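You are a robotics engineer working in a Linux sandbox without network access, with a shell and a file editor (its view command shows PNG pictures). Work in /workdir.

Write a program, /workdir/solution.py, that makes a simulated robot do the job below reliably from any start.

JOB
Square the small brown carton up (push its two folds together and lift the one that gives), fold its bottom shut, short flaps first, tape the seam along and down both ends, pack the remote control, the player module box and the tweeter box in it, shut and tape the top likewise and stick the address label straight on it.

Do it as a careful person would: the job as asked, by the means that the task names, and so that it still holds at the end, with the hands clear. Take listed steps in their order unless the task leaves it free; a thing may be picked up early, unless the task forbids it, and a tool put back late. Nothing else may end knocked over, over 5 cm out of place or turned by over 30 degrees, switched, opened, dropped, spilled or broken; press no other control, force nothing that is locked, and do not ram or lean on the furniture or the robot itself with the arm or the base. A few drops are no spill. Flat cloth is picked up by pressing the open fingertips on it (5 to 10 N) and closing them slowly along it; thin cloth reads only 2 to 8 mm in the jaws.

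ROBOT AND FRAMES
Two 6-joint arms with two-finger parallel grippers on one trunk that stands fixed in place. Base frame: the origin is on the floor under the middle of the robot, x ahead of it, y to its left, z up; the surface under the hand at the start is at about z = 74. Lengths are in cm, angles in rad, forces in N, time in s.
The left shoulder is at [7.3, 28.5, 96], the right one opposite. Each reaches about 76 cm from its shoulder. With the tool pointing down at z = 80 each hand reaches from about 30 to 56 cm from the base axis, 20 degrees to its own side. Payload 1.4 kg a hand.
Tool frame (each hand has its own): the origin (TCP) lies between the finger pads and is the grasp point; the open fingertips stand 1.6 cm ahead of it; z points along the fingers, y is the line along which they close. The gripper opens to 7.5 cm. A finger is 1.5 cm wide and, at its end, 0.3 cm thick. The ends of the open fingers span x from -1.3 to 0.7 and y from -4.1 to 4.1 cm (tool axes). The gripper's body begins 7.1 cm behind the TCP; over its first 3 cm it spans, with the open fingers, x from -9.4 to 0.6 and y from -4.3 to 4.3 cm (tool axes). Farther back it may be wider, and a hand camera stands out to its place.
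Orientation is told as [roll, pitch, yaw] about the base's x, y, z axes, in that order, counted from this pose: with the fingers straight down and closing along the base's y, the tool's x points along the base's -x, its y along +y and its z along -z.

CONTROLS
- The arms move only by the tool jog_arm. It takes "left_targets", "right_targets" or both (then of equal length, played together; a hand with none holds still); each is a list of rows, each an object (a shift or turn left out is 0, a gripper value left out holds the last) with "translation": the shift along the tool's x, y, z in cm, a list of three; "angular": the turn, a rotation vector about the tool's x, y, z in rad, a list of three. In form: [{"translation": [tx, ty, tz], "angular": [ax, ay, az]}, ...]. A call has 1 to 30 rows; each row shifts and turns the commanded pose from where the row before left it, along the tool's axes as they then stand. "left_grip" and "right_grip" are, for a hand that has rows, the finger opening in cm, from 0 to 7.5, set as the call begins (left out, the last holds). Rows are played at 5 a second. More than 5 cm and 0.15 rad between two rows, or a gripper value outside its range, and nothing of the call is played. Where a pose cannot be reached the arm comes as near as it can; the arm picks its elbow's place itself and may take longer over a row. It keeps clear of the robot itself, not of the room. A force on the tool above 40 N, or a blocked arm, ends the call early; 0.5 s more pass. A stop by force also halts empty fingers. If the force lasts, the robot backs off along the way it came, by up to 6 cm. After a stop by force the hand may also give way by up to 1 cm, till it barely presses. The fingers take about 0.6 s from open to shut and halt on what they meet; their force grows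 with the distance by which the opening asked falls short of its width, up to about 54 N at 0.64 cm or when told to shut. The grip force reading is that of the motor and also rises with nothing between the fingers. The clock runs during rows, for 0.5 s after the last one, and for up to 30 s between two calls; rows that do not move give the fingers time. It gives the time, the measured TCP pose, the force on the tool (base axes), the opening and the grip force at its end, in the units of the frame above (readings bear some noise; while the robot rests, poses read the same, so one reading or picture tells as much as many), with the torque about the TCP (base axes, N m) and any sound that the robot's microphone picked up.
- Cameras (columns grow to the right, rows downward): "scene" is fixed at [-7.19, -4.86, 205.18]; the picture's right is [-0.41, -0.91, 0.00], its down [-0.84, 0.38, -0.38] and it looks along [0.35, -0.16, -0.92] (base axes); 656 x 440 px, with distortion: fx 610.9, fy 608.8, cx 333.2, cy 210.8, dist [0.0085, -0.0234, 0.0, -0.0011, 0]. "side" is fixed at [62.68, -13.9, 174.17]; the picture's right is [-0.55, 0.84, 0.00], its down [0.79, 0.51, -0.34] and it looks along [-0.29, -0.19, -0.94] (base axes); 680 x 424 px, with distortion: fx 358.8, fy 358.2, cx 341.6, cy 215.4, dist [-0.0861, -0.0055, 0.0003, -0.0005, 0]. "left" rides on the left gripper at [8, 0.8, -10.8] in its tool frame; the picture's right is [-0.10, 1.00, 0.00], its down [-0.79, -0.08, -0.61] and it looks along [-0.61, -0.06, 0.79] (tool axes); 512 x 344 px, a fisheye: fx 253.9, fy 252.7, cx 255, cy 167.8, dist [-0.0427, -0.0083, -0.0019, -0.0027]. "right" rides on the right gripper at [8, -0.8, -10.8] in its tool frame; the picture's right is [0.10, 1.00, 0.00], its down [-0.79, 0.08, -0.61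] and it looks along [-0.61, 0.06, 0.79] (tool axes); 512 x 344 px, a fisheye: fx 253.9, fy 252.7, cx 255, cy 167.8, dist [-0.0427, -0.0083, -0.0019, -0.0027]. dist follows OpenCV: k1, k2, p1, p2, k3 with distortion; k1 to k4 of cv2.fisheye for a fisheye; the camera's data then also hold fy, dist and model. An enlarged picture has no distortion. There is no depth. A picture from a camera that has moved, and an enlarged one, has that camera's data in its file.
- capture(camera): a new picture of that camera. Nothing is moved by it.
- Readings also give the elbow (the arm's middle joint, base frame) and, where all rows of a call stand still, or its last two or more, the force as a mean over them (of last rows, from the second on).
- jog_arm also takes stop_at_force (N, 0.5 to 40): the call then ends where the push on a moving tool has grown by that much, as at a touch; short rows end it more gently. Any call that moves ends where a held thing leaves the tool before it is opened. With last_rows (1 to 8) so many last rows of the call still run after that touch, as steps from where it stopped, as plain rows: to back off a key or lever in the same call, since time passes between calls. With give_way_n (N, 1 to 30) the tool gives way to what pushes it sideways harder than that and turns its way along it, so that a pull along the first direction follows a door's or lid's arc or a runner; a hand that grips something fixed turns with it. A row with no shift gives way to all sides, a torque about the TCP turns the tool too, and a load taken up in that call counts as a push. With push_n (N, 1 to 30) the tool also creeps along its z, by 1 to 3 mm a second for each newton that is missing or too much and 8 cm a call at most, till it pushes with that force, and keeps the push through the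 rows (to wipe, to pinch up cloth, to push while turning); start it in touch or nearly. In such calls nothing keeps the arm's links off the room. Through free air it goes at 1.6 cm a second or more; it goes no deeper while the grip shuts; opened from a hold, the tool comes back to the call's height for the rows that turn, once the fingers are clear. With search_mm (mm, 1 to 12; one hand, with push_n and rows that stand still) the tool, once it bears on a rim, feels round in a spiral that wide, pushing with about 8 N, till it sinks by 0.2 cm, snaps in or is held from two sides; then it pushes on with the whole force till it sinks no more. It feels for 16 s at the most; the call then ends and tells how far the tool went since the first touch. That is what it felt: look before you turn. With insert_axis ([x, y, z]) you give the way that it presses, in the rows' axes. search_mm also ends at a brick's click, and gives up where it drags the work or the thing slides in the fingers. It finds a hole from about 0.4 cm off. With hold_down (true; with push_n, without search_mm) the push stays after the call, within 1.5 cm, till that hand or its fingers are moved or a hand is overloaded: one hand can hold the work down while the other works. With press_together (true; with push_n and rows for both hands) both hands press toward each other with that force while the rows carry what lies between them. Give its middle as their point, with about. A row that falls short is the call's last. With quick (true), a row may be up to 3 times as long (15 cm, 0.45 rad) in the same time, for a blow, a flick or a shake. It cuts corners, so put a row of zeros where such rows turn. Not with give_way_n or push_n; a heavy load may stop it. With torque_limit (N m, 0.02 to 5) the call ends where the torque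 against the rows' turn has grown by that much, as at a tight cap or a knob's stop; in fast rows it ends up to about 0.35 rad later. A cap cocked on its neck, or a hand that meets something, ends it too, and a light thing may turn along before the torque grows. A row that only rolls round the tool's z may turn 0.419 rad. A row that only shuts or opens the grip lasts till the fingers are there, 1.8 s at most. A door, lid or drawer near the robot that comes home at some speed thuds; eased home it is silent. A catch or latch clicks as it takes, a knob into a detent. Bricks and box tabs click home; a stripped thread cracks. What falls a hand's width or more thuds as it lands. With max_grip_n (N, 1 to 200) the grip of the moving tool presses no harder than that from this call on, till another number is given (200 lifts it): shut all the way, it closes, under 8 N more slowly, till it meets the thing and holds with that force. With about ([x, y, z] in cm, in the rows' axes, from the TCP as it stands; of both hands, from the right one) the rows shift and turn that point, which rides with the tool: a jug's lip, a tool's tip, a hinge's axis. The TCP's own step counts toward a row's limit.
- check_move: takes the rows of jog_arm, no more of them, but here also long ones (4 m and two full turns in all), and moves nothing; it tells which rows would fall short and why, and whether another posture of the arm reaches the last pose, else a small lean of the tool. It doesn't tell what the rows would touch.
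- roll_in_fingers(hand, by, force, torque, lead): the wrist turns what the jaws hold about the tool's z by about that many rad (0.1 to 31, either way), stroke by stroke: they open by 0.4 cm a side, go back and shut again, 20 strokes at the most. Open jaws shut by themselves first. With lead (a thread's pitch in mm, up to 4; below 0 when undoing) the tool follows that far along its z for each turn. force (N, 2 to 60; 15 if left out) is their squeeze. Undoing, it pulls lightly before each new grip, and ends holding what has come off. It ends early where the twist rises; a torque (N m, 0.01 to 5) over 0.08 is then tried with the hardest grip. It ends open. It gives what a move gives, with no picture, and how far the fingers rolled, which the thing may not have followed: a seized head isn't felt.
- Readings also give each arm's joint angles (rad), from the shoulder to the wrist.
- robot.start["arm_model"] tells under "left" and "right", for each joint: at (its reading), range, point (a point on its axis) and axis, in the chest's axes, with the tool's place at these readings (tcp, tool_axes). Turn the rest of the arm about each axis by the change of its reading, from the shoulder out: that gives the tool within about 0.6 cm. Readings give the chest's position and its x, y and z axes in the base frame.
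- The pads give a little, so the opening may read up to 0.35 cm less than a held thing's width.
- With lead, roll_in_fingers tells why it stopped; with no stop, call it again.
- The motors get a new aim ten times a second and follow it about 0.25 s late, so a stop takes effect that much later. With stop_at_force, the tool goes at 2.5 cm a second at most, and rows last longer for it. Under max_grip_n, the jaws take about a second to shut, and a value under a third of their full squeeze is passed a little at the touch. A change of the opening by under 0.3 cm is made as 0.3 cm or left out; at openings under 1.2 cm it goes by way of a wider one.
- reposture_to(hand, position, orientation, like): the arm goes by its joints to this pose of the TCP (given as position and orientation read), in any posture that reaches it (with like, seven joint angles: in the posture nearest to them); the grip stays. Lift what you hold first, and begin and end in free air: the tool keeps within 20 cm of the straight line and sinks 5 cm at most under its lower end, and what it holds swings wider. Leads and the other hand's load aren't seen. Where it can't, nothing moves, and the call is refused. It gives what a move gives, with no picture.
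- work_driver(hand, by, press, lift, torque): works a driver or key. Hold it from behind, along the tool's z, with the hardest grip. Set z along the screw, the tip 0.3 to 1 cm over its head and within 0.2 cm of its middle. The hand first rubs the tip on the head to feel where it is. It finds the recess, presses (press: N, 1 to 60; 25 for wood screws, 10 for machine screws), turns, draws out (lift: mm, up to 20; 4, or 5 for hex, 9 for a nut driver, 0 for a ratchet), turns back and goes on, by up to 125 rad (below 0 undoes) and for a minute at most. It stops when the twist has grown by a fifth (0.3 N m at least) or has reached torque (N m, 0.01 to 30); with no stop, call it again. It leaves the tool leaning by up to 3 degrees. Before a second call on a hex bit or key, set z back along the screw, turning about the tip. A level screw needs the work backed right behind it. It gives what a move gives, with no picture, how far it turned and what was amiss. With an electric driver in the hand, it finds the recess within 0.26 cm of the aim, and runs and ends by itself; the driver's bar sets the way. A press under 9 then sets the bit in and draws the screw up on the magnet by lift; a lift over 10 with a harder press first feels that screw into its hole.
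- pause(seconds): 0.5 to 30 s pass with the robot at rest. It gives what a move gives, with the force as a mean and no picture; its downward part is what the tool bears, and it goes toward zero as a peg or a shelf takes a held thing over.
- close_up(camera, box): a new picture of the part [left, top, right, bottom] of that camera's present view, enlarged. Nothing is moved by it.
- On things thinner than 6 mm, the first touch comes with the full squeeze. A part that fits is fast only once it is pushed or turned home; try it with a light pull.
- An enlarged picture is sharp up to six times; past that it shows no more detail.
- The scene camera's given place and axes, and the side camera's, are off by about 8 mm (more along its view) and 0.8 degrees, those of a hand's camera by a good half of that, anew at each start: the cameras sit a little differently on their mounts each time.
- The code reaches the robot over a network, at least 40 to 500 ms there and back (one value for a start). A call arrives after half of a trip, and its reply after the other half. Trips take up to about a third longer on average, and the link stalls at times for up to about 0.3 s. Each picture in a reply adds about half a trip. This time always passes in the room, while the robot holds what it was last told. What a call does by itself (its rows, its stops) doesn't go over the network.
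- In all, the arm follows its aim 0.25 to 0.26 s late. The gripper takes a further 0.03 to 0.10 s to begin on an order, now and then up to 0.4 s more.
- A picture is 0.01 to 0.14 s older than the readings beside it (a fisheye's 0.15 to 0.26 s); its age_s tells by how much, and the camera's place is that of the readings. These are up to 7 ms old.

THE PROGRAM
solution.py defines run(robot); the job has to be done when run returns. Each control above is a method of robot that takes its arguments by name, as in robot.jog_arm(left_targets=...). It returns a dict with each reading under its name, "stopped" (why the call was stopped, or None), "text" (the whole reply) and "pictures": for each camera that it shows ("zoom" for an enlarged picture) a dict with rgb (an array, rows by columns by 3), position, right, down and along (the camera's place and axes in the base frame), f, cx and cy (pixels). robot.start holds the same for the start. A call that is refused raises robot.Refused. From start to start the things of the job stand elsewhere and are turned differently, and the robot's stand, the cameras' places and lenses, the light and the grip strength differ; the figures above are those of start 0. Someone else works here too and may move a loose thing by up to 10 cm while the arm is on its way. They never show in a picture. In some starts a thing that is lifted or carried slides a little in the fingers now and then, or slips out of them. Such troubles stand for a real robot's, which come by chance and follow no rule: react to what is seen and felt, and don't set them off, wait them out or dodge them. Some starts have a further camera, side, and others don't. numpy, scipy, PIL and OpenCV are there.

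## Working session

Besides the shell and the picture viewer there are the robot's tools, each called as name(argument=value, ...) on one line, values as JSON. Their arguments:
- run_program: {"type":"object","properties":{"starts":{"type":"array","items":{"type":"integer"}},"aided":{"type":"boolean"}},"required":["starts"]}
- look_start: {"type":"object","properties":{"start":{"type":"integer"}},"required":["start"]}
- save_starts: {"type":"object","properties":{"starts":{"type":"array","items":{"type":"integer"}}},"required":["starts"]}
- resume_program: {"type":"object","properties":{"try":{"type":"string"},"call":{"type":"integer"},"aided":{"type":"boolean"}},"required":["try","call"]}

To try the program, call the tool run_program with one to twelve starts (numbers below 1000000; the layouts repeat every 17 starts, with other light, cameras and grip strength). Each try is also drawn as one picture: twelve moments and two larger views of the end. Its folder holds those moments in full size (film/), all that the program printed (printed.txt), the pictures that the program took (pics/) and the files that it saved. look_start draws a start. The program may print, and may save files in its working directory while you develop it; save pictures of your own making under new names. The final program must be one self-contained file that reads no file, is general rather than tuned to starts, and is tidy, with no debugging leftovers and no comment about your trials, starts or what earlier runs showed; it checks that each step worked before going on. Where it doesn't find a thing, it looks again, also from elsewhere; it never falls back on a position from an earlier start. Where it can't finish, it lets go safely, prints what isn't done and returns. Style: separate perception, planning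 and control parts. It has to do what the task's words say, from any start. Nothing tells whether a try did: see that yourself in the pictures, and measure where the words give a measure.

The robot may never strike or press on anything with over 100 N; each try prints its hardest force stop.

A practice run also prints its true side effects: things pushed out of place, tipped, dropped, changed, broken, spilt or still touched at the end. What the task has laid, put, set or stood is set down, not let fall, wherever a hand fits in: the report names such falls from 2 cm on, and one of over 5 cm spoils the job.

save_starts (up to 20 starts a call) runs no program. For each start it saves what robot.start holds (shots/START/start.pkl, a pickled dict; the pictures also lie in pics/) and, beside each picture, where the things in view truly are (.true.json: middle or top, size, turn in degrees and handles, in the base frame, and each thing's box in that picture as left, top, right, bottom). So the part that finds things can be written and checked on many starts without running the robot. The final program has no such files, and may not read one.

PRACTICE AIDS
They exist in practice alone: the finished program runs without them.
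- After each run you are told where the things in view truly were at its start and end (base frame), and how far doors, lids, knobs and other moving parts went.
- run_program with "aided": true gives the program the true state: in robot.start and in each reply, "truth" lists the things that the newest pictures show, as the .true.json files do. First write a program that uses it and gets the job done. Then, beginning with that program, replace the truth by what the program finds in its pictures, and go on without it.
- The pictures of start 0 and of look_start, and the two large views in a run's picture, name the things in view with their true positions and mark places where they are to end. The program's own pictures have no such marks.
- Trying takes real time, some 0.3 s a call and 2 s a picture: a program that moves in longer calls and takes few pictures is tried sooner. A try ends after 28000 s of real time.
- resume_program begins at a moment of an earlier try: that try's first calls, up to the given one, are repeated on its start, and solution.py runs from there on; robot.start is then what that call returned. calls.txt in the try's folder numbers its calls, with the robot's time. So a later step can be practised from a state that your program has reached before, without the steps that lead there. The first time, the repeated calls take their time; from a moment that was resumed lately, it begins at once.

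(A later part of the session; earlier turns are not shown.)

```bash
cd /workdir && cat src/d1_*.py src/d2_*.py
```

```text
# =============================================================================
# Planning: hand postures, and clear ways between them
# =============================================================================

AMPLE = 3.
# The nearer a part of the finger is to its tip, the closer it may come to things.
FINGER_SLACK = np.repeat([9, 3, 1.7, 1.7, .7, .7, .5, .3], 2)
CLOSE_SLACK = np.r_[FINGER_SLACK + 1.7, [2.] * 9]
NO_SLACK = np.zeros(0)
JOINT_LEVERS = np.array([40., 40, 35, 30, 30, 25])


class Trouble(Exception):
    """Something cannot be done, or did not go as planned."""


@dataclass
class Aim:
    """A tool pose, and the force and torque that the tool is to exert there."""
    pose: np.ndarray
    wrench: np.ndarray = field(default_factory=lambda: np.zeros(6))


def pushing(pose, force, point=TIP):
    return Aim(pose, wrench_at(pose, point, force))


def as_aims(way):
    return [aim if isinstance(aim, Aim) else Aim(aim) for aim in way]


class Ways:
    """Alternative ways for a hand to do something, as named stages of stacked aims or bare poses.

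    Besides the room, the arm has to avoid some parts of the thing that it works on.
    The swept points are those that this thing passes through.
    """

    def __init__(self, opening, liking, avoid=Boxes(), swept=None, load=None, slack=FINGER_SLACK, **stages):
        self.opening, self.avoid, self.swept, self.load, self.slack = opening, avoid, swept, load, slack
        self.stages = {name: as_aims(way) for name, way in stages.items()}
        self.poses = np.stack(np.broadcast_arrays(*(aim.pose for way in self.stages.values() for aim in way)), 1)
        self.liking = np.broadcast_to(liking, len(self.poses))

    def stage(self, name, number):
        count = len(self.poses)
        return [Aim(np.broadcast_to(aim.pose, (count, 4, 4))[number], np.broadcast_to(aim.wrench, (count, 6))[number])
                for aim in self.stages[name]]


def chosen(ways, numbers):
    """For each stage of the ways with these numbers, each hand's aims."""
    return {name: {hand: ways[hand].stage(name, number) for hand, number in numbers.items()}
            for name in next(iter(ways.values())).stages}


def clearances(balls, obstacles, others=None, slack=NO_SLACK):
    """How far each ball of an arm stays from the table, the robot, the obstacles and other balls."""
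    gaps = (obstacles + TRUNK + TABLE).gap(balls[..., :3]) - balls[..., 3]
    if others is not None:
        gaps = np.minimum(gaps, ball_gaps(balls, others))
    gaps[..., :len(slack)] += slack
    gaps[..., UPPER_ARM] += [0, 3, 9]
    loose = np.r_[:HAND_BALLS, UPPER_ARM.stop:balls.shape[-2]]
    gaps[..., loose] = np.minimum(gaps[..., loose], ball_gaps(balls[..., loose, :], balls[..., UPPER_ARM, :]) + 1)
    return gaps


def rate(arm, ways, obstacles, others):
    """The ways within reach, best first: their numbers, their least room and the arm's balls."""
    joints, room = arm.solve(ways.poses)
    room = np.minimum(room.min(1), AMPLE)
    if ways.swept is not None:
        room = np.minimum(room, (obstacles + TRUNK).gap(ways.swept).min(-1))
    numbers = np.argsort(-worth(room) - ways.liking)[:np.clip(np.sum(room > -.5), 10, 300)]
    balls = arm.balls(joints[numbers], ways.opening, ways.load)
    room = np.minimum(room[numbers], clearances(balls, obstacles + ways.avoid, others, ways.slack).min((1, 2)))
    order = np.argsort(-worth(room) - ways.liking[numbers])[:16]
    return numbers[order], room[order], balls[order]


def worth(room):
    """Room is worth the more the scarcer it is."""
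    return room + 4 * np.minimum(room, .7)


def choose(calibration, ways, obstacles, others=None):
    """The number of the best way for each hand, and the least room that these leave."""
    rated = {hand: rate(calibration.arm(hand), options, obstacles, others) for hand, options in ways.items()}
    if len(rated) == 1:
        (hand, (numbers, room, _)), = rated.items()
        return {hand: numbers[0]}, room[0]
    (left, left_room, left_balls), (right, right_room, right_balls) = rated[LEFT], rated[RIGHT]
    gaps = ball_gaps(left_balls[:, None], right_balls[None])
    gaps[..., :len(FINGER_SLACK)] += np.minimum(FINGER_SLACK, 1.5)
    room = np.minimum(np.minimum(left_room[:, None], right_room), gaps.min((2, 3)) - .5)
    i, j = peak(worth(room) + ways[LEFT].liking[left, None] + ways[RIGHT].liking[right])
    return {LEFT: left[i], RIGHT: right[j]}, room[i, j]


def stride(first, last):
    """About how far an arm's parts move between two sets of joint angles."""
    return norm((last - first) * JOINT_LEVERS)


def detours(arm, first, last):
    """Joint angles to pass through where the straight way is blocked."""
    ends = arm.pose(np.array([first, last]))
    up, back = grid([0, 4, 9, 15, 22], [0, 5, 10])
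    raised, room = arm.solve((shift(z=up) @ ends[:, None] @ shift(z=-back)).reshape(-1, 4, 4))
    chance = np.random.default_rng(0)
    between = first + chance.random((110, 1)) * (last - first)
    between += [0, -.25, -.1, 0, 0, 0] + chance.normal(size=(110, 6)) * np.linspace(.15, .7, 110)[:, None]
    return np.clip(np.concatenate([raised[room > -7], between]), JOINT_LOW + .08, JOINT_HIGH - .08)


def route(arm, first, last, opening, load, obstacles, others):
    """The corners of a clear way from one set of joint angles to another, or None."""
    def gaps(joints):
        return clearances(arm.balls(joints, opening, load), obstacles, others)

    def clear(joints, margin):
        eased = end_gaps + (.1 * stride(ends, joints[:, None]) - .5)[..., None]
        return np.all(gaps(joints) > np.minimum(eased.min(1), margin), 1)

    def passable(a, b, margin):
        return clear(np.linspace(a, b, int(stride(a, b) / 2) + 3), margin).all()

    ends = np.array([first, last])
    end_gaps = gaps(ends)
    if passable(first, last, 2.5):
        return ends
    for margin in (2.5, 1.2):
        nodes = np.concatenate([ends, detours(arm, first, last)])
        nodes = nodes[clear(nodes, margin)]
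        costs = stride(nodes[:, None], nodes) + 6
        proven = set()
        for _ in range(400):
            before = dijkstra(costs, indices=1, return_predecessors=True)[1]
            if before[0] < 0:
                break
            way = [0]
            while way[-1] != 1:
                way.append(before[way[-1]])
            for a, b in set(zip(way, way[1:])) - proven:
                if not passable(nodes[a], nodes[b], margin):
                    costs[a, b] = costs[b, a] = 0
                    break
                proven.add((a, b))
            else:
                return nodes[way]
    return None


def viewing(target, ranges, slopes, bearings, rolls):
    """Tool poses that hold the hand's camera on a target, from all these places."""
    far, slope, bearing, roll = grid(ranges, slopes, bearings, rolls)
    return (at(target) @ posture(bearing, QUARTER - slope) @ shift(z=-far) @ turn(Z, roll)
            @ turn(Y, -np.arcsin(GAZE[0])) @ at(-Calibration.LENS))


def in_step(routes):
    """The routes with corners added, so that all take equally many steps."""
    lengths = {hand: np.r_[0, np.cumsum(stride(way[:-1], way[1:]) + 1e-6)] for hand, way in routes.items()}
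    shares = np.unique(np.concatenate([length / length[-1] for length in lengths.values()]))
    return {hand: np.transpose([np.interp(shares * lengths[hand][-1], lengths[hand], angles) for angles in way.T])
            for hand, way in routes.items()}


# =============================================================================
# Planning: what the hands do to the carton
# =============================================================================

def raised(pose, height):
    return shift(z=height) @ pose


def passing(points, first, poses):
    """Where points of a thing come to lie as it is moved from its first pose through others."""
    return np.concatenate([apply((pose @ inverse(first))[..., None, :, :], points) for pose in poses], -2)


def dragging(carton, goal, hands=HANDS):
    """A fingertip of each hand presses on the flat carton and slides it. One alone cannot turn it."""
    feet = blend(carton.foot, goal, [0, .33, .67, 1])
    along, across, tilt, lean = grid([0, 5, 9, 13], [-8, 0, 8], span(0, .75, .25), [0, .35])
    liking = -abs(along - 10 * (len(hands) - 1)) / 6 - abs(across) / 14 - tilt - lean
    ways = {}
    for hand in hands:
        postures = posture(bearing(hand, origin(goal)), tilt, SIDE[hand] * lean)
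        poses = [touch(apply(foot, vec(SIDE[hand] * along, across, 1)), Z, postures) for foot in feet]
        ways[hand] = Ways(0, liking, ready=[raised(poses[0], 6)], press=[poses[0]],
                          drag=[pushing(pose, -6 * Z) for pose in poses], leave=[poses[-1], raised(poses[-1], 5)])
    return ways


def lower_wall(carton):
    """The middle of the long wall that a lying carton rests on."""
    return carton.foot @ shift(-WIDTH / 2 * np.cos(carton.shear))


def squeezing(carton, higher=0.):
    """The fingertips push the two folds together, and the right one lifts its fold as it gives.

    A push opens the tube only between its two layers. So each hand leans outward and
    stands on the table with one finger, which puts the other one's edge at that height.
    """
    frame, lean, yaw = lower_wall(carton), .62, span(-.6, .6, .3)
    ways = {}
    for hand, side in SIDE.items():
        def fold(angle):
            return vec(side * LENGTH / 2, 0, CARD) + (side > 0) * WIDTH * vec(np.cos(angle), 0, np.sin(angle))

        def aim(angle, force=0., down=0., off=vec()):
            pose = frame @ tip_at(fold(angle) + off * [side, 1, 1], posture(QUARTER + yaw, 0, side * lean), edge)
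            return pushing(pose, rotate(frame, -side * force * vec(np.cos(.41 * angle), 0, np.sin(.41 * angle)) - down * Z), edge)

        opening = max((fold(FLAT)[2] + higher) / np.sin(lean) - 2 * TIP_HALF[1], 0)
        edge, rest = TIP + side * (opening / 2 + TIP_HALF[1]) * Y, 2. * (side < 0)
        ways[hand] = Ways(opening, -abs(yaw), ready=[aim(FLAT, off=vec(2, 0, 4))],
                          lower=[aim(FLAT, off=1.6 * X), aim(FLAT, down=4, off=1.6 * X)],
                          pinch=[aim(FLAT, 3, 4), aim(FLAT, 10, 4), aim(.17, 10, rest)],
                          squeeze=[aim(.17, 17, rest)], strain=[aim(.17, 25, rest)],
                          lift=[aim(*step, rest) for step in ((.22, 17), (.34, 15), (.52, 12), (.78, 8), (1.05, 5), (1.35, 4))],
                          leave=[aim(1.2), aim(.55), aim(.5, off=vec(2, 0, 2))])
    return ways


def bending(carton):
    """The right jaws straddle the upper right corner and bend the tube past square, by as much as it springs back.

    The left fingers keep it from sliding until the pressure from above does.
    """
    frame = lower_wall(carton)
    tilt, lean = grid(span(-.3, .6, .1), [-.1, 0, .1])
    opening = 4.5

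    def corner(angle, force=vec(), off=vec()):
        point = vec(10 + 11.8 * np.cos(angle) + .5 * np.sin(angle), 0, .3 + 11.8 * np.sin(angle) - .3 * np.cos(angle))
        postures = posture(QUARTER, tilt, lean + np.arcsin(2.2 * np.sin(max(angle, QUARTER)) / opening))
        return pushing(frame @ tip_at(point + off, postures, TIP - opening / 2 * Y), rotate(frame, force))

    def stop(off=vec(), force=vec()):
        return pushing(frame @ tip_at(vec(-10.4, 0, .4) + off, posture(QUARTER, tilt, lean - .6)), rotate(frame, force))

    start, liking = carton.shear, -abs(tilt - .1) - 8 * abs(lean)
    held, away = stop(force=vec(2, 0, -1)), stop(vec(-8, 0, 13))
    return {LEFT: Ways(0, liking, ready=[stop(vec(-2, 0, 3))], lower=[stop(vec(-1.2))], push=[held] * 4,
                       clear=[stop(vec(-2.5, 0, 1.5)), away], bend=[away] * 2, leave=[away] * 3),
            RIGHT: Ways(opening, liking, ready=[corner(start, off=vec(3.5, 0, 4))], lower=[corner(start, off=vec(2.5, 0, .5))],
                        push=[corner(angle, -2 * X, .7 * Z) for angle in np.linspace(start + .1, 1.71, 4)],
                        clear=[corner(1.75, vec(-2, 0, -6))] * 2, bend=[corner(angle, vec(-1, 0, -5)) for angle in (2.05, 2.42)],
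                        leave=[corner(2.05), corner(1.55), corner(1.5, off=vec(2, 0, 4))])}


def clasp(side, reach, tilt, lean, swivel):
    """Tool poses, in a frame across the carton, with the fingertips on the wall at this side."""
    return touch(side * reach * X, side * X, posture(QUARTER, tilt, side * lean) @ turn(Z, swivel))


def turning_over(carton, goal, shares, clearance):
    """Poses of the carton's middle as its near side goes up, with its lowest edge just above the table."""
    poses = blend(carton.foot, goal, shares) @ turn(X, -QUARTER * np.array(shares))
    rims = passing(carton.boxes().rim_points(), carton.middle, [poses])
    return raised(poses, TABLE_Z + np.array(clearance) - rims[..., 2].min(1))


def flap_grip(carton, flap, along, slant):
    """Tool poses with the jaws round a flap's edge, slanted along it to the right or away from the robot."""
    return carton.hinges()[flap] @ turn(Z, np.pi * (flap >= FAR)) @ shift(along, 0, FLAP - 1.4) @ posture(0, slant)


def raising(carton, goal):
    """The left hand takes the lying carton by its upper near flap and stands it on its far edge.

    From there it tips upright with the flap loose between the jaws.
    """
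    short = np.array([.3, .15, 0])
    on_edge, *tipped = goal @ shift(y=-WIDTH / 2) @ turn(X, short - QUARTER) @ shift(0, -carton.rolled().height, WIDTH / 2)
    middles = [*turning_over(carton, goal @ shift(y=-5), [.15, .35, .55], 1.5), raised(on_edge, 1.2), on_edge]
    along, slant, slope = grid(span(0, 6, 1), span(.45, 1.05, .15), [.1, .2, .3])

    def grip(middle, pitch=0.):
        pose = inverse(carton.middle) @ flap_grip(carton, FAR, -along, slant)
        return middle @ at(origin(pose)) @ turn(X, pitch) @ attitude(pose)

    first, settled = grip(carton.middle, -slope), [grip(*tip) for tip in zip(tipped, short[0] - short[1:])]
    ready = at(rotate(carton.foot, vec(0, -5, .5))) @ first
    body = place_balls(grip(carton.middle), np.vstack([GRIPPER_BALLS + [0, 0, 0, 1] * (GRIPPER_BALLS[:, :1] > 0), FINGER_BALLS[4:]]))
    crowded = np.maximum(.8 + body[..., 3] - carton.boxes().without(4 + FAR).gap(body[..., :3]), 0).max(1)
    return {LEFT: Ways(4, -.1 * along - 5 * slope - slant - 8 * crowded,
                       swept=passing(carton.boxes().rim_points(), carton.middle, middles), ready=[ready], reach=[first],
                       swing=[grip(middle) for middle in middles], settle=settled, leave=[raised(settled[-1] @ shift(z=-3), 5)])}


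def truing(carton, goal):
    """With the near and the right flap in their jaws, the hands slide the upright tube to its place and twist it past square."""
    states = [replace(carton, shear=shear).placed(goal) for shear in (QUARTER + .2, QUARTER + .03)]
    along, slant = grid([-4, -2], span(0, 1.05, .15))
    ways = {}
    for hand, flap in ((LEFT, NEAR), (RIGHT, RIGHT_END)):
        first, twisted, last = (flap_grip(state, flap, along, slant) for state in (carton, *states))
        ways[hand] = Ways(3.5, -slant, ready=[raised(first, 5.5)], lower=[first], twist=[twisted, last], leave=[raised(last, 5.5)])
    return ways


def tipping(carton, goal):
    """The upright carton is lifted between two fingertips, by its near side so that it swings over, and laid down."""
    pivot = shift(0, -4, -1)
    middles = turning_over(carton, goal, [0, .45, .75, 1, 1], [0, .5, 1.5, 5, 0])
    swept = passing(carton.boxes().rim_points(), carton.middle, middles[1:])
    first, *swing, last = at(origin(middles @ pivot)) @ turn(Z, heading(middles))
    tilt, amount, lean, swivel = grid(span(.45, 1.2, .15), [1.05, 1.25, 1.45], [.55, .75, .95], [-.4, 0, .4])
    ways = {}
    for hand, side in SIDE.items():
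        def hold(frame, swung, force=6., up=.45, off=0.):
            pose = frame @ clasp(side, LENGTH / 2 + CARD + off, tilt - swung * amount, lean, swivel)
            return pushing(pose, rotate(frame, vec(-side * force, 0, up)))

        ways[hand] = Ways(0, 2 * amount - lean, swept=swept,
                          ready=[hold(first, 0, 0, 0, 2.5)], pinch=[hold(first, 0, 0, 0), hold(first, 0)],
                          swing=[hold(frame, swung) for frame, swung in zip(swing, (.45, .75, 1))],
                          lower=[hold(raised(last, 2), 1), hold(last, 1, up=-1.5)],
                          leave=[hold(last, 1, 0, 0), hold(last, 1, 0, 0, 2.5)])
    return ways


def sliding(carton, goal, quarters):
    """Between two fingertips, on the walls so many quarter turns from its ends, the carton is slid and turned."""
    feet = blend(carton.foot, goal, span(0, 1, 1 / 6))
    reach = (WIDTH if quarters % 2 else LENGTH) / 2 + CARD
    frames = feet @ shift(z=carton.height + 1) @ turn(Z, quarters * QUARTER)
    swept = passing(carton.boxes().rim_points(), carton.foot, feet[1:])
    tilt, lean, swivel = grid([-.3, 0, .3], [.25, .5], span(-1.6, 1.6, .4))
    ways = {}
    for hand, side in SIDE.items():
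        on, off = clasp(side, reach, tilt, lean, swivel), clasp(side, reach + 2.2, tilt, lean, swivel)
        fingers = place_balls(frames[0] @ on, np.vstack([FINGER_BALLS[3:], GRIPPER_BALLS]))
        crowded = np.maximum(.8 + fingers[..., 3] - carton.boxes().gap(fingers[..., :3]), 0).max(1)
        ways[hand] = Ways(0, 2 * lean - abs(tilt) - .4 * abs(swivel) - 5 * crowded, swept=swept,
                          ready=[frames[0] @ off], pinch=[frames[0] @ on],
                          slide=[pushing(frame @ on, rotate(frame, -4.5 * side * X)) for frame in frames],
                          leave=[frames[-1] @ on, frames[-1] @ off])
    return ways


def on_flap(carton, flap, angle, postures, place, force=0., point=TIP):
    """A fingertip on a flap at this angle. Its place is along the hinge, off the flap's face, and up the flap."""
    face = carton.hinges()[flap] @ turn(X, -angle)
    normal = rotate(face, -Y)
    pose = touch(apply(face, place * [1, -1, 1]) + CARD / 2 * normal, normal, attitude(carton.foot) @ postures, point)
    return pushing(pose, -force * normal, point)


def tucking(carton):
    """Each hand folds a short flap in. Pushing against each other, the flat fingertips also square the tube."""
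    carton = replace(carton, shear=QUARTER)
    tilt, lean = grid(span(0, .5, .1), [.5, .65])
    ways = {}
    for hand, side in SIDE.items():
        def aim(angle, force=0., off=0., radius=4.5):
            return on_flap(carton, END[hand], angle, posture(QUARTER, tilt, side * lean), vec(-side, off, radius), force)

        ways[hand] = Ways(0, -abs(tilt - .2) - abs(lean - .5 - .15 * (side < 0)), carton.boxes().without(4 + LEFT_END, 4 + RIGHT_END),
                          slack=CLOSE_SLACK, ready=[aim(0, off=2.5, radius=7)], lower=[aim(0, off=1.2), aim(0)],
                          fold=[aim(angle, 1) for angle in (.2, .55, .95, 1.4, 1.9)], ease=[aim(1.75, 3)],
                          leave=[aim(1.5), aim(1.05, off=3) if side > 0 else aim(1.5, off=4, radius=1.5)])
    return ways


def holding(carton):
    """The right hand pushes its short flap flat again with one finger, and so gets the other one onto the left flap."""
    tilt = span(0, .3, .06)
    postures = posture(QUARTER, tilt)
    middle = carton.top @ touch(vec(0, .2, -CARD), Z, postures)

    def aim(angle, force=0., off=0.):
        return on_flap(carton, RIGHT_END, angle, postures, vec(-.5, off, 4.8), force, TIP - 3.9 * Y)

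    return {RIGHT: Ways(WIDE_OPEN, -6 * abs(tilt - .18), carton.boxes().without(4 + LEFT_END, 4 + RIGHT_END), slack=CLOSE_SLACK,
                        ready=[aim(1.05, off=2.5)], fold=[aim(1.05), aim(1.5, 2), pushing(middle, -2.5 * Z), pushing(middle, -6 * Z)],
                        leave=[middle, middle @ shift(z=-9)])}


def creasing(carton):
    """The left hand pinches the near flap's corner from the side and turns the flap in over the short ones.

    It bears down as if on the carton's middle, which keeps that from tipping.
    """
    lean, flip = grid(span(1.2, 1.6, .1), [0, np.pi])

    def corner(angle, force=0., back=0.):
        pose = carton.hinges()[NEAR] @ turn(X, -angle) @ shift(-8.6, 0, 5.2) @ posture(0, lean) @ turn(Z, flip) @ shift(z=-back)
        return pushing(pose, -force * Z, apply(inverse(pose) @ carton.top, -6 * X))

    start = carton.flaps[NEAR]
    return {LEFT: Ways(4.5, -lean, ready=[corner(start, back=5.5)], reach=[corner(start)],
                       start=[corner(.26, 2), corner(.52, 3), corner(.75, 4)], finish=[corner(1.05, 4)],
                       back=[corner(.8), corner(.58)], leave=[corner(.58, back=5)])}


def closing_far(carton):
    """The right fingertips push the far flap flat, while the left ones push back low on the near flap."""
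    start, backed = carton.flaps[FAR], max(carton.flaps[NEAR], .5) + .25
    angles = np.linspace(min(start + .2, 1.3), QUARTER + .06, 6)
    yaw, tilt, lean = grid(span(.7, 2.3, .4), span(-.5, .5, .2), span(.3, .9, .2))
    postures = posture(yaw, tilt, lean)

    def far(angle, force=0., off=0.):
        return on_flap(carton, FAR, angle, postures, vec(-.5, off, 4.8), force)

    def near(angle, force=0., off=0.):
        return on_flap(carton, NEAR, angle, posture(yaw - .7, tilt + .5, .3 - lean), vec(0, off, 2.5), force)

    fingers = place_balls(far(.3).pose, np.vstack([FINGER_BALLS[3:], GRIPPER_BALLS]))
    crowded = np.maximum(fingers[..., 3] - carton.folded({FAR: .3}).boxes().gap(fingers[..., :3]), 0).max(1)
    return {LEFT: Ways(0, -abs(lean - .7) - abs(tilt), carton.folded({NEAR: backed}).boxes(), slack=CLOSE_SLACK,
                       ready=[near(backed - .25, off=3)], touch=[near(backed - .25)],
                       fold=[near(backed, np.cos(angle) / np.cos(min(backed, .9))) for angle in angles],
                       leave=[near(backed - .25, off=3)] * 2),
            RIGHT: Ways(0, -abs(lean - .6) - 2 * tilt - 2 * crowded, carton.boxes().without(4 + FAR, 4 + LEFT_END, 4 + RIGHT_END),
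                        ready=[far(start, off=2.5)], touch=[far(start)], fold=[far(angle, 1) for angle in angles],
                        leave=[far(QUARTER), raised(far(QUARTER).pose, 3) @ shift(z=-5)])}


def pressing(carton):
    """The left hand pushes the near flap flat with one finger, and holds the lid shut with one on either flap."""
    tilt, yaw = grid(span(.5, .9, .1), [-.2, 0, .2])
    opening, postures = 4., posture(yaw, tilt)
    finger, start = TIP - (opening / 2 + .15) * Y, min(carton.flaps[NEAR], QUARTER)
    shut = carton.top @ touch(vec(-3.6, 0, 0), Z, postures)

    def near(share, force=0., off=0.):
        return on_flap(carton, NEAR, start + share * (QUARTER - start), postures, vec(-3.6, off, 5.), force, finger)

    return {LEFT: Ways(opening, -3 * abs(tilt - .8) - 3 * abs(yaw), ready=[raised(near(0, off=1.5).pose, 3)],
                       lower=[near(0, off=1.2), near(0)], fold=[near(share, 1) for share in (.35, .7, 1)],
                       press=[pushing(shut, -17 * Z)], leave=[shut, raised(shut, 3) @ shift(z=-6)])}


GUN_TILT = .3


def gun_grip(tilt):
    """The tool's pose in the frame of the gun, on the handle and with the camera toward the roller."""
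    return shift(-3.9, HANDLE_Y, -.6) @ posture(np.pi, -tilt)


def taping(carton, grip):
    """The roller runs up the right end wall, over the edge and along the seam past its middle. Lifting it cuts the tape."""
    upright, trailing = grid(span(1.4, 1.9, .1), span(.9, 1.9, .2))
    wall, roller = LENGTH / 2 + CARD + ROLLER_RADIUS, apply(inverse(grip), ROLLER)

    def gun(along, height, force=vec(), share=0.):
        pose = carton.top @ shift(along, 0, height) @ turn(Y, upright + share * (trailing - upright)) @ turn(X, QUARTER)
        return pushing(pose @ at(-ROLLER) @ grip, rotate(carton.foot, force), roller)

    down = vec(-1.5, 0, -11)
    return {RIGHT: Ways(HANDLE_WIDTH, -3 * abs(upright - 1.5) - abs(trailing - 1.3), carton.boxes(),
                        ready=[gun(wall + 3, -6)], touch=[gun(wall, -6), gun(wall, -6, -6.5 * X)],
                        climb=[gun(wall, -1.8, vec(-6.5, 0, 1)), gun(wall - .3, -1, -2 * X), gun(wall - .3, 1, vec(-2, 0, 2)),
                               gun(9.5, 2.3, vec(-1, 0, 1)), gun(7.5, 2.3, -X)],
                        press=[gun(7.5, ROLLER_RADIUS, down), gun(4, ROLLER_RADIUS, down)],
                        roll=[gun(-4, ROLLER_RADIUS, down, 1)],
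                        cut=[gun(-4, ROLLER_RADIUS, -X, 1), gun(-4.5, 11, share=1)])}


# =============================================================================
# Planning: what the hands do to the other things
# =============================================================================

def taking_gun(place):
    """The right hand lifts the gun by its handle."""
    tilt = GUN_TILT + span(-.1, .1, .1)
    grips = place @ GUN_LYING @ gun_grip(tilt)
    return {RIGHT: Ways(5, -5 * abs(tilt - GUN_TILT), ready=[raised(grips, 7)], lower=[grips], lift=[raised(grips, 8)])}


def shifting_gun(place, goal):
    """The right hand slides and turns the gun on the table by the knob on its hub."""
    yaw, tilt = grid(span(-3, 3, .4), [0, .15, .3])
    feet = blend(place, goal, span(0, 1, .2))
    poses = [foot @ GUN_LYING @ touch(HUB, Z, posture(yaw, tilt)) for foot in feet]
    swept = passing(bulk('tape gun', place).rim_points() * [1, 1, 0] + TABLE_Z * Z, place, feet[1:])
    return {RIGHT: Ways(5, -3 * tilt, swept=swept, ready=[raised(poses[0], 6)], lower=[poses[0], pushing(poses[0], -3 * Z)],
                        slide=[pushing(pose, -Z) for pose in poses], leave=[raised(poses[-1], 5)])}


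def goods_grip(name, yaw=0., tilt=0., lean=0., short=0.):
    """The tool's pose, in the frame of a thing's foot, that holds it across its width, so far short of its middle."""
    return turn(Z, yaw) @ touch(vec(-short, 0, max(GOODS[name][0][2] - 2, .3) + 2 * abs(lean)), Z, posture(0, tilt, lean), TIP * Z)


def taking(name, liking, grips, **later):
    return Ways(min(GOODS[name][0][1] + 2.4, WIDE_OPEN), liking, slack=np.minimum(FINGER_SLACK, 2) + .5,
                ready=[raised(grips, 3) @ shift(z=-4)], lower=[grips], lift=[raised(grips, 4) @ shift(z=-2)], **later)


def grasping(hand, name, place):
    """The hand takes a thing from straight above."""
    return {hand: taking(name, 0, place @ goods_grip(name, symmetries(name)))}


def carrying(hand, name, place, goal):
    """The hand takes a thing, at a slant if need be, and sets it down elsewhere."""
    yaw, tilt, lean, short, end = grid(symmetries(name), span(-.2, 1, .15), [-.15, 0, .15], [0, GOODS[name][0][0] / 4], [0, np.pi])
    grips, drops = place @ goods_grip(name, yaw, tilt, lean, short), goal @ goods_grip(name, yaw + end, tilt, lean, short)
    return {hand: taking(name, -abs(tilt) - 8 * abs(lean) - .3 * short, grips, arrive=[raised(drops, 4) @ shift(z=-2)],
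                         set_down=[raised(drops, 1), pushing(drops, -Z)], leave=[raised(drops, 3) @ shift(z=-3)])}


# Where each thing's foot goes in the carton, in the order of packing.
BERTHS = {'tweeter box': vec(0, -2.9, 0), 'player module box': vec(0, 2.7, 0), 'remote control': vec(0, 2.7, 2.8)}


def stowing(hand, name, carton):
    """The hand lowers a thing into the open carton. It only just fits, lengthwise, so its sloping side goes nearer the wall."""
    flip = np.array([0, np.pi])
    berth = carton.foot @ at(BERTHS[name] + 2 * CARD * Z) @ turn(Z, flip) @ shift(1) @ goods_grip(name)
    above = raised(berth, 18.5 - BERTHS[name][2])
    return {hand: Ways(GOODS[name][0][1], 0, ready=[above], lower=[berth, pushing(berth, -2 * Z)], leave=[above])}


def label_grip(slope, roll, skew):
    """The tool's pose, in the label's frame, with the jaws above and below its free end."""
    return shift(-4.6) @ posture(skew, QUARTER - slope) @ turn(Z, roll)


def peeling(hand, place):
    """The hand pinches the label's free end and draws it off the feeder."""
    slope, roll, skew = grid(span(.25, .55, .1), [-QUARTER, QUARTER], span(-.4, .4, .2))

    def grip(back=0., up=0.):
        return place @ shift(-back, 0, LABEL_Z + .6 + up) @ label_grip(slope, roll, skew)

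    return {hand: Ways(3, -5 * abs(slope - .45) - 5 * abs(skew), ready=[grip(5, 1)], reach=[grip()], peel=[grip(8), grip(9, 3)])}


def labelling(hand, carton, end, half):
    """One hand lays the label along one half of the lid, from this end, and the other one dabs it down."""
    label = carton.top @ shift(y=3.4 * half) @ turn(Z, np.pi * (end > 0))
    slope, roll = grid([.4, .5, .6], [-QUARTER, QUARTER])
    lay = label @ shift(z=1 + 1.6 * np.sin(slope)) @ label_grip(slope, roll)
    away = lay @ shift(z=-5)
    yaw, tilt, lean = grid(span(-1.2, 1.2, .4), [0, .3, .6], span(-.6, .6, .3))
    dab = touch(apply(label, 2 * X), Z, posture(bearing(OTHER[hand], origin(label)) + yaw, tilt, lean))
    return {hand: Ways(0, -5 * abs(slope - .5), ready=[raised(lay, 5)], lay=[lay], press=[lay] * 2, free=[away], leave=[raised(away, 3)]),
            OTHER[hand]: Ways(0, -abs(yaw) / 2 - tilt - abs(lean), ready=[raised(dab, 11)], lay=[raised(dab, 4)],
                              press=[dab, pushing(dab, -5 * Z)], free=[pushing(dab, -5 * Z)], leave=[raised(dab, 4)])}
```

```bash
cd /workdir && cat src/d3_*.py src/e_*.py src/f_*.py
```

```text
# =============================================================================
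# Planning: where on the table to work
# =============================================================================

SHUT = (QUARTER,) * 4
OPEN = (0.,) * 4
ENOUGH = 2.2
LAID_DOWN = shift(y=3)


def best_place(calibration, candidates, likings, plans, obstacles, enough=ENOUGH):
    """The candidate with the best sum of its liking and of the least room that the plans for it leave."""
    best = -np.inf, None, None
    for number in np.argsort(-likings)[:400]:
        room = enough
        for ways in plans(candidates[number]):
            if worth(room) + likings[number] <= best[0]:
                break
            room = min(room, choose(calibration, ways, obstacles)[1])
        if worth(room) + likings[number] > best[0]:
            best = worth(room) + likings[number], candidates[number], room
    if best[1] is None or best[2] < -1.5:
        raise Trouble('there is no place with enough room')
    return best[1]


def work_zone(spot):
    """The part of the table that the carton and the hands need at the work spot."""
    return standing(spot @ shift(y=1), vec(33, 29, 20))


def squaring_zone(carton, goal):
    zone = standing(goal, vec(44, 10, 20))
    for foot in blend(carton.foot, goal, [.33, .67, 1]):
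        zone += standing(foot, vec(35, 24.5, 20))
    return zone


def in_the_way(world, zone):
    return [name for name in GOODS if name in world.places and zone.gap(bulk(name, world.places[name]).rim_points()).min() < .1]


def work_spot(calibration, world):
    """Where both hands can turn, shut and tape the carton."""
    def plans(spot):
        upended = Carton(*planar(spot), upright=True, flaps=SHUT + OPEN)
        yield tipping(upended, spot @ LAID_DOWN)
        yield raising(upended.rolled().placed(spot @ LAID_DOWN), spot)
        for shut in (replace(upended, flaps=SHUT + SHUT), upended):
            yield taping(shut, gun_grip(GUN_TILT))
            yield creasing(shut.folded({NEAR: 0}))
            yield tucking(shut.folded(dict(enumerate(OPEN))))
            yield closing_far(shut.folded({FAR: 0}))
            yield sliding(shut, spot @ turn(Z, .8), 0)

    x, y, yaw = grid(span(28, 44, 2), span(-24, 0, 2), np.radians(span(-105, -80, 5)))
    spots, obstacles = on_table(x, y, yaw), world.obstacles('carton', *GOODS)
    rims = apply(spots[:, None], ring(12.5, 13, vec()) + Z)
    inset = world.inset(rims).min(1)
    fits = (inset > 0) & (obstacles.gap(rims).min(1) > 1)
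    likings = .2 * np.minimum(inset, 5) - .04 * abs(x - 39) - .02 * abs(y + 12) - 2 * abs(yaw + 1.62)
    likings = likings[fits] - [.3 * len(in_the_way(world, work_zone(spot))) for spot in spots[fits]]
    return best_place(calibration, spots[fits], likings, plans, obstacles)


def squaring_spot(calibration, world, spot):
    """Where the flat carton is to lie so that both its folds are in reach, and the work spot is near."""
    carton = world.carton

    def plans(goal):
        yield squeezing(carton.placed(goal))
        yield raising(replace(carton, shear=QUARTER).placed(goal @ shift(-WIDTH / 2)), spot)
        yield bending(replace(carton, shear=.6).placed(goal @ shift(-1.2)))

    along, across, yaw = grid(span(-8, 14, 2), span(-6, 8, 2), np.radians(span(-40, 10, 10)))
    goals, obstacles = spot @ turn(Z, yaw) @ shift(along, across), world.obstacles('carton', *GOODS)
    rims = np.array([passing(carton.boxes().rim_points(), carton.foot, blend(carton.foot, goal, [1, .67, .33])) for goal in goals])
    fits = (world.inset(rims).min(1) > -3) & (obstacles.gap(rims).min(1) > 1)
    likings = -.04 * np.hypot(along - 7, across) - 1.2 * abs(yaw)
    likings = likings[fits] - [.3 * len(in_the_way(world, squaring_zone(carton, goal) + work_zone(spot))) for goal in goals[fits]]
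    return best_place(calibration, goals[fits], likings, plans, obstacles)


def siding(calibration, world, name, zone, upright):
    """A hand that can move a thing out of a zone, and a place for it; if so asked, one to take it from straight above."""
    place, size, obstacles = world.places[name], GOODS[name][0], world.obstacles(name)
    rooms = {hand: choose(calibration, carrying(hand, name, place, place), obstacles)[1] for hand in HANDS}
    hands = [hand for hand in HANDS if rooms[hand] >= min(max(rooms.values()), 1)]

    def plans(choice):
        yield carrying(choice[0], name, place, choice[1])
        if upright:
            yield grasping(choice[0], name, choice[1])

    goals = on_table(*grid(span(21, 69, 3), span(-54, 42, 3), span(0, 2.6, .52)))
    rims = apply(goals[:, None], patch(*size[:2])[::5] + Z)
    room = np.minimum(np.minimum(obstacles.gap(rims), world.inset(rims) - 1), zone.gap(rims) + 1.5).min(1)
    goals, room = goals[room > 2], room[room > 2]
    likings = np.concatenate([.5 * np.minimum(room, 5) - .01 * distance(place, goals)[0]
                              - .1 * abs(norm((origin(goals) - SHOULDER[hand])[:, :2]) - 40) for hand in hands])
    return best_place(calibration, list(product(hands, goals)), likings, plans, obstacles, min(max(rooms.values()), ENOUGH))


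def gun_stand(calibration, world, zone):
    """Where the gun can lie, near its place, so that the hand can take it the way that taping needs."""
    place = world.places['tape gun']

    def plans(goal):
        yield taking_gun(goal)
        yield shifting_gun(place, goal)

    x, y, yaw = grid(span(-8, 16, 4), span(-16, 4, 4), span(-2, 2, .25))
    goals = shift(x, y) @ place @ at(HUB) @ turn(Z, yaw) @ at(-HUB)
    rims, obstacles = passing(bulk('tape gun', place).rim_points(), place, [goals]), world.obstacles('tape gun')
    fits = np.minimum((obstacles + zone + TRUNK).gap(rims), world.inset(rims)).min(1) > 1
    likings = -.04 * np.hypot(x, y) - .4 * abs(yaw) - .5 * (np.hypot(x, y) + abs(yaw) > 0)
    return best_place(calibration, goals[fits], likings[fits], plans, obstacles)


# =============================================================================
# Control
# =============================================================================

ROW_SHIFT, ROW_TURN = 4.4, .132
# Friction keeps a joint this far behind its command.
JOINT_LAG = .004


@dataclass
class Load:
    """A thing in a hand: its pose in the tool's frame, and in its own its balls and centre of weight."""
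    pose: np.ndarray
    shape: np.ndarray
    weight: float = 0.
    balance: np.ndarray = field(default_factory=vec)

    @property
    def balls(self):
        return place_balls(self.pose, self.shape)


class Arms:
    """Moves the hands to true poses. The joints are springs, so a force is a command beyond the pose."""

    def __init__(self, robot, calibration):
        self.robot, self.calibration = robot, calibration
        self.readings = robot.start
        self.commands = {hand: read_pose(robot.start, hand) for hand in HANDS}
        self.aims = {hand: Aim(self.commands[hand]) for hand in HANDS}
        self.lags = {hand: np.zeros(6) for hand in HANDS}
        self.loads = {}
        self.sounds = []

    def joints(self, hand):
        return read_joints(self.readings, hand)

    def pose(self, hand):
        joints, wrench = self.joints(hand), self.aims[hand].wrench + self._weight(hand, self.aims[hand].pose)
        return self.calibration.arm(hand).pose(joints - FLEX * deflection(hand, joints, wrench))

    def miss(self, hand, point=TIP):
        """Where a point of the tool is, from where it is aimed."""
        return apply(self.pose(hand), point) - apply(self.aims[hand].pose, point)

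    def opening(self, hand):
        return self.readings[hand + '_grip_width']

    def load_balls(self, hand):
        return self.loads[hand].balls if hand in self.loads else None

    def balls(self, hand):
        return self.calibration.arm(hand).balls(self.joints(hand), self.opening(hand), self.load_balls(hand))

    def force(self, hand, point=TIP):
        """The force that a point of the tool exerts, judged by how far the joints trail their command."""
        read, pose = self.joints(hand), read_pose(self.readings, hand)
        trail = solve_joints(hand, self.commands[hand])[0] - self._resting_command(hand)
        per_newton = deflection(hand, read, wrench_at(pose, point, np.eye(3)))
        weights = np.sqrt(JOINT_STIFFNESS)
        return np.linalg.lstsq((per_newton * weights).T, trail * weights, rcond=None)[0]

    def move(self, ways, pace=1., grips=None, **options):
        """Take each hand in straight lines through its aims (or bare poses), both hands in step."""
        count = max(len(way) for way in ways.values())
        corners = {}
        for hand, way in ways.items():
            aims = as_aims(way)
            corners[hand] = [self.aims[hand]] + aims + aims[-1:] * (count - len(aims))
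        poses, wrenches = {hand: [] for hand in ways}, {hand: [] for hand in ways}
        for index in range(count):
            pieces = int(max(self._rows(aims[index].pose, aims[index + 1].pose) for aims in corners.values()) * 1.05) + 1
            shares = np.arange(1, pieces + 1) / pieces
            for hand, aims in corners.items():
                first, last = aims[index:index + 2]
                poses[hand].extend(blend(first.pose, last.pose, shares))
                wrenches[hand].extend(first.wrench + shares[:, None] * (last.wrench - first.wrench))
        self.aims.update({hand: aims[-1] for hand, aims in corners.items()})
        self._play({hand: self._command_joints(hand, np.array(poses[hand]), np.array(wrenches[hand])) for hand in ways},
                   pace, grips, options)

    def push(self, ways, force):
        """Go through aims whose wrenches are those for one newton, with the force that it takes to keep up with them.

        The force is a first guess, and the last one is returned.
        """
        for aims in zip(*ways.values()):
            aims = dict(zip(ways, aims))
            for _ in range(4):
                self.move({hand: [Aim(aim.pose, force * aim.wrench)] for hand, aim in aims.items()}, .3)
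                lag = -sum(self.miss(hand) @ aim.wrench[:3] for hand, aim in aims.items())
                give = sum(deflection(hand, self.joints(hand), aim.wrench) ** 2 @ JOINT_STIFFNESS for hand, aim in aims.items())
                force = np.clip(force + np.clip(.7 * lag / give, -2, 2), 1, 12)
                if lag < .4 * len(aims):
                    break
        return force

    def follow(self, routes, pace=1., grips=None):
        """Take the hands through free air by way of these joint angles."""
        poses = {hand: self.calibration.arm(hand).pose(joints) for hand, joints in routes.items()}
        self.aims.update({hand: Aim(way[-1]) for hand, way in poses.items()})
        self._play({hand: self._command_joints(hand, way, np.zeros(6)) for hand, way in poses.items()}, pace, grips, {})
        self.trim(*routes)

    def grip(self, openings, force=200):
        """Set the jaws, and wait until they are there."""
        self.move({hand: [self.aims[hand]] * 3 for hand in openings}, grips=openings, max_grip_n=force)

    def trim(self, *hands):
        """In free air a hand rests close to its command, which keeps the record of that from drifting."""
        for hand in hands:
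            resting = tool_pose(hand, self._resting_command(hand))
            apart, turned = distance(self.commands[hand], resting)
            self.commands[hand] = blend(self.commands[hand], resting, .6 if apart < 1 and turned < .05 else 1.)

    def _resting_command(self, hand):
        read = self.joints(hand)
        return read + self.lags[hand] + deflection(hand, read, self._weight(hand, self.aims[hand].pose))

    @staticmethod
    def _rows(first, last):
        apart, turned = distance(first, last)
        return np.maximum(apart / ROW_SHIFT, turned / ROW_TURN)

    def _weight(self, hand, pose):
        load = self.loads.get(hand)
        return np.zeros(6) if load is None else wrench_at(pose, apply(load.pose, load.balance), load.weight * Z)

    def _command_joints(self, hand, poses, wrenches):
        """Where a joint would pass its limit, the tool gives up its direction and keeps its tip in place."""
        arm, tips = self.calibration.arm(hand), apply(poses, TIP)
        for _ in range(6):
            joints = arm.solve(poses)[0]
            lead = (1 + FLEX) * deflection(hand, joints, wrenches + self._weight(hand, poses))
            commanded = np.clip(joints + lead, JOINT_LOW + [.02, .02, .3, .02, .02, .02], JOINT_HIGH - .02)
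            if np.allclose(commanded, joints + lead):
                break
            poses = tip_at(tips, attitude(arm.pose(commanded - lead)))
        last = solve_joints(hand, self.commands[hand])[0] - self.lags[hand]
        for joints, step in zip(commanded, np.diff(commanded, axis=0, prepend=[last])):
            self.lags[hand] = np.clip(self.lags[hand] + step, -JOINT_LAG, JOINT_LAG)
            joints += self.lags[hand]
        return commanded

    def _play(self, paths, pace, grips, options):
        """Cut ways through commanded joint angles into rows, and play them."""
        paths = {hand: np.vstack([solve_joints(hand, self.commands[hand])[0], path]) for hand, path in paths.items()}
        fine = [tool_pose(hand, np.linspace(path[:-1], path[1:], 9)) for hand, path in paths.items()]
        counts = np.max([8 * self._rows(poses[:-1], poses[1:]).max(0) for poses in fine], 0) // pace + 1
        poses = {hand: tool_pose(hand, np.concatenate([np.linspace(a, b, int(count) + 1)[1:]
                                                       for a, b, count in zip(path, path[1:], counts)]))
                 for hand, path in paths.items()}
        for start in range(0, int(counts.sum()), 30):
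            arguments = {hand + '_grip': float(np.clip(opening, 0, WIDE_OPEN)) for hand, opening in (grips or {}).items()}
            for hand, way in poses.items():
                way = np.concatenate([[self.commands[hand]], way[start:start + 30]])
                self.commands[hand] = way[-1]
                arguments[hand + '_targets'] = [{'translation': origin(row).tolist(), 'angular': rotation_vector(row).tolist()}
                                                for row in inverse(way[:-1]) @ way[1:]]
            try:
                self.readings = self.robot.jog_arm(**arguments, **options)
                stopped = self.readings['stopped']
            except self.robot.Refused as refusal:
                stopped = str(refusal)
            self.sounds += [line for line in self.readings['text'].splitlines() if line.startswith('heard')]
            if stopped:
                for hand in poses:
                    self.commands[hand], self.aims[hand] = read_pose(self.readings, hand), Aim(self.pose(hand))
                raise Trouble(f'a move was stopped ({stopped})')


# =============================================================================
# The job: seeing, planning and moving put together
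# =============================================================================

class Work:
    def __init__(self, robot):
        self.calibration = Calibration()
        self.arms = Arms(robot, self.calibration)
        self.eyes = Eyes(robot, self.arms, self.calibration)
        self.world = World()
        self.spot = None

    def choose(self, ways, *without):
        """The numbers of the best ways, and their room. A single hand also keeps clear of the other one."""
        others = None if len(ways) == 2 else self.arms.balls(OTHER[next(iter(ways))])
        return choose(self.calibration, ways, self.world.obstacles(*without), others)

    def plan(self, ways):
        """The stages of the best ways to work on the carton."""
        return chosen(ways, self.choose(ways, 'carton')[0])

    def approach(self, name, *plans, busy=False):
        """Take the hands to where the first good plan for a thing begins, and see that the thing is still there.

        Returns the plan's stages. A hand that has no part in it makes way, unless it is busy.
        """
        def made(plan):
            return plan(self.world.carton if name == 'carton' else self.world.places[name])

        for _ in range(3):
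            rated = []
            for plan in plans:
                ways = made(plan)
                rated.append((*(self.choose(ways, name) if busy else choose(self.calibration, ways, self.world.obstacles(name))), plan))
                if rated[-1][1] > 1:
                    break
            numbers, room, plan = max(rated, key=lambda rating: rating[1])
            if room < -1.5:
                raise Trouble(f'the hands have no room at the {name}')
            ways, before = made(plan), self.world.place(name)
            self.go_to(ways, numbers, busy)
            self.look(name, stay=busy)
            apart, turned = distance(before, self.world.place(name))
            if apart < 2.5 and turned < .25:
                stages = chosen(made(plan), numbers)
                if apart + 10 * turned > .7:
                    self.arms.move(stages['ready'])
                return stages
        raise Trouble(f'the {name} does not stay in its place')

    def go_to(self, ways, numbers, busy=False):
        """Take the hands to the first poses of these ways."""
        goals = {hand: ways[hand].poses[number, 0] for hand, number in numbers.items()}
        if len(ways) == 1 and not busy:
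            (hand, number), = numbers.items()
            arm = self.calibration.arm(hand)
            needed = arm.balls(arm.solve(ways[hand].poses[number])[0], WIDE_OPEN).reshape(-1, 4)
            if ball_gaps(self.arms.balls(OTHER[hand]), needed).min() < 7:
                goals[OTHER[hand]] = self.view(OTHER[hand], origin(goals[hand]), 38, others=needed + [0, 0, 0, 5])
        self.travel(goals, {hand: ways[hand].opening for hand in ways if hand not in self.arms.loads})

    def play(self, stages, **paces):
        for name, pace in paces.items():
            self.arms.move(stages[name], pace)

    def release(self, hand, name, place, opening):
        self.arms.loads.pop(hand, None)
        self.arms.grip({hand: opening})
        self.world.places[name] = place
        self.world.held.discard(name)

    def travel(self, goals, grips=None, without=(), pace=1.):
        """Take the hands through free air to poses, together if they can."""
        arms, obstacles = self.arms, self.world.obstacles(*without)
        openings = {hand: max(arms.opening(hand), (grips or {}).get(hand, 0)) for hand in HANDS}

        def balls(hand, joints):
            return self.calibration.arm(hand).balls(joints, openings[hand], arms.load_balls(hand))

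        for order in permutations(goals):
            routes = {}
            for hand in order:
                arm, other = self.calibration.arm(hand), OTHER[hand]
                others = balls(other, routes[other][-1] if other in routes else arms.joints(other))
                goal = np.clip(arm.solve(goals[hand])[0], JOINT_LOW, JOINT_HIGH)
                routes[hand] = route(arm, arms.joints(hand), goal, openings[hand], arms.load_balls(hand), obstacles, others)
                if routes[hand] is None:
                    break
            else:
                break
        else:
            raise Trouble('there is no clear way for the hands')
        together = in_step(routes)
        turns = [{hand: way[1:]} for hand, way in routes.items()]
        if len(routes) == 2:
            swept = [balls(hand, np.linspace(way[:-1], way[1:], 20)) for hand, way in together.items()]
            gaps = ball_gaps(*swept).min(-1)
            if gaps.min() > min(3, gaps[0, 0] - .3, gaps[-1, -1] - .3):
                turns = [{hand: way[1:] for hand, way in together.items()}]
        for ways in turns:
            arms.follow(ways, pace, {hand: opening for hand, opening in (grips or {}).items() if hand in ways})

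    def view(self, hand, target, far, liking=lambda joints: 0, others=None):
        """A pose from which the hand's camera sees a point, clear of other balls or else of the other arm."""
        poses = viewing(target, far * span(.9, 1.2, .15), span(.6, 1.5, .15), bearing(hand, target) + span(-1.4, 1.4, .35),
                        span(-1, 1, .5))
        joints = self.calibration.arm(hand).solve(poses)[0]
        eyes, screens = apply(poses, Calibration.LENS), self.world.obstacles('carton') + TRUNK
        hidden = np.mean([screens.hide(target + vec(aside, 0, 8), eyes) for aside in (-5, 0, 5)], 0)
        ways = Ways(WIDE_OPEN, liking(joints) - stride(joints, self.arms.joints(hand)) / 80 - 6 * hidden,
                    load=self.arms.load_balls(hand), slack=np.full(HAND_BALLS, -2.), look=[poses])
        others = self.arms.balls(OTHER[hand]) if others is None else others
        return poses[choose(self.calibration, {hand: ways}, self.world.obstacles(), others)[0][hand]]

    def look_around(self, targets=None, far=38):
        """Pictures from all cameras, with those of the hands on a point each, by default on either side of the table."""
        targets = targets or {LEFT: apply(self.world.table, vec(20, 22)), RIGHT: apply(self.world.table, vec(88, 22))}
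        left, arm = self.view(LEFT, targets[LEFT], far, others=np.array([[30, -50, 105, 22.]])), self.calibration.arm(LEFT)
        right = self.view(RIGHT, targets[RIGHT], far, others=arm.balls(arm.solve(left)[0], WIDE_OPEN))
        self.travel({LEFT: left, RIGHT: right})
        return self.eyes.take(*HANDS, *self.eyes.fixed)

    def watch(self, name):
        middle = origin(self.world.carton.middle if name == 'carton' else self.world.places[name])
        return self.eyes.watch(middle, 25 if name == 'carton' else 20)

    def sight(self, name, pictures, first=False):
        """Find a thing in pictures: where it was or, failing that, anywhere on the table."""
        if not first and recognise(self.world, name, self.world.place(name), pictures, self.calibration):
            return True
        guess = search(self.world, name, pictures)
        return guess is not None and recognise(self.world, name, guess, pictures, self.calibration, 2)

    def glance(self, name):
        return self.sight(name, self.watch(name))

    def look(self, name, stay=False):
        """See where a thing is now. Unless the hands have to stay, they look from elsewhere if need be."""
        if not self.glance(name) and not stay:
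            self.seek(name, self.eyes.take(*self.eyes.fixed))

    def seek(self, name, pictures, first=False):
        """Find a thing in these pictures or in further ones from other places."""
        if self.sight(name, pictures, first):
            return
        tries = [] if first else [dict.fromkeys(HANDS, origin(self.world.place(name)))]
        tries += [{hand: apply(self.world.table, vec(52 + SIDE[hand] * aside, deep)) for hand in HANDS}
                  for aside, deep in ((25, 30), (10, 18), (40, 12))]
        if not any(self.sight(name, self.look_around(targets, 32), first) for targets in tries):
            raise Trouble(f'the {name} is nowhere to be seen')

    def judge(self, *outcomes):
        """See which of these states the carton is in, and return its number."""
        pictures = self.eyes.watch(origin(outcomes[0].middle), 25)
        for doubt in (1.5, 3, 3):
            fits = [fit_carton(self.world, outcome, pictures, self.calibration, doubt) for outcome in outcomes]
            best = int(np.argmax([estimate.support for _, estimate in fits]))
            self.world.carton = fits[best][0] if fits[best][1].support > .45 else outcomes[0]
            if fits[best][1].support > .45:
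                return best
            if doubt > 2:
                pictures = self.look_around(dict.fromkeys(HANDS, origin(outcomes[0].middle)))
        raise Trouble('the carton is not as expected')
```

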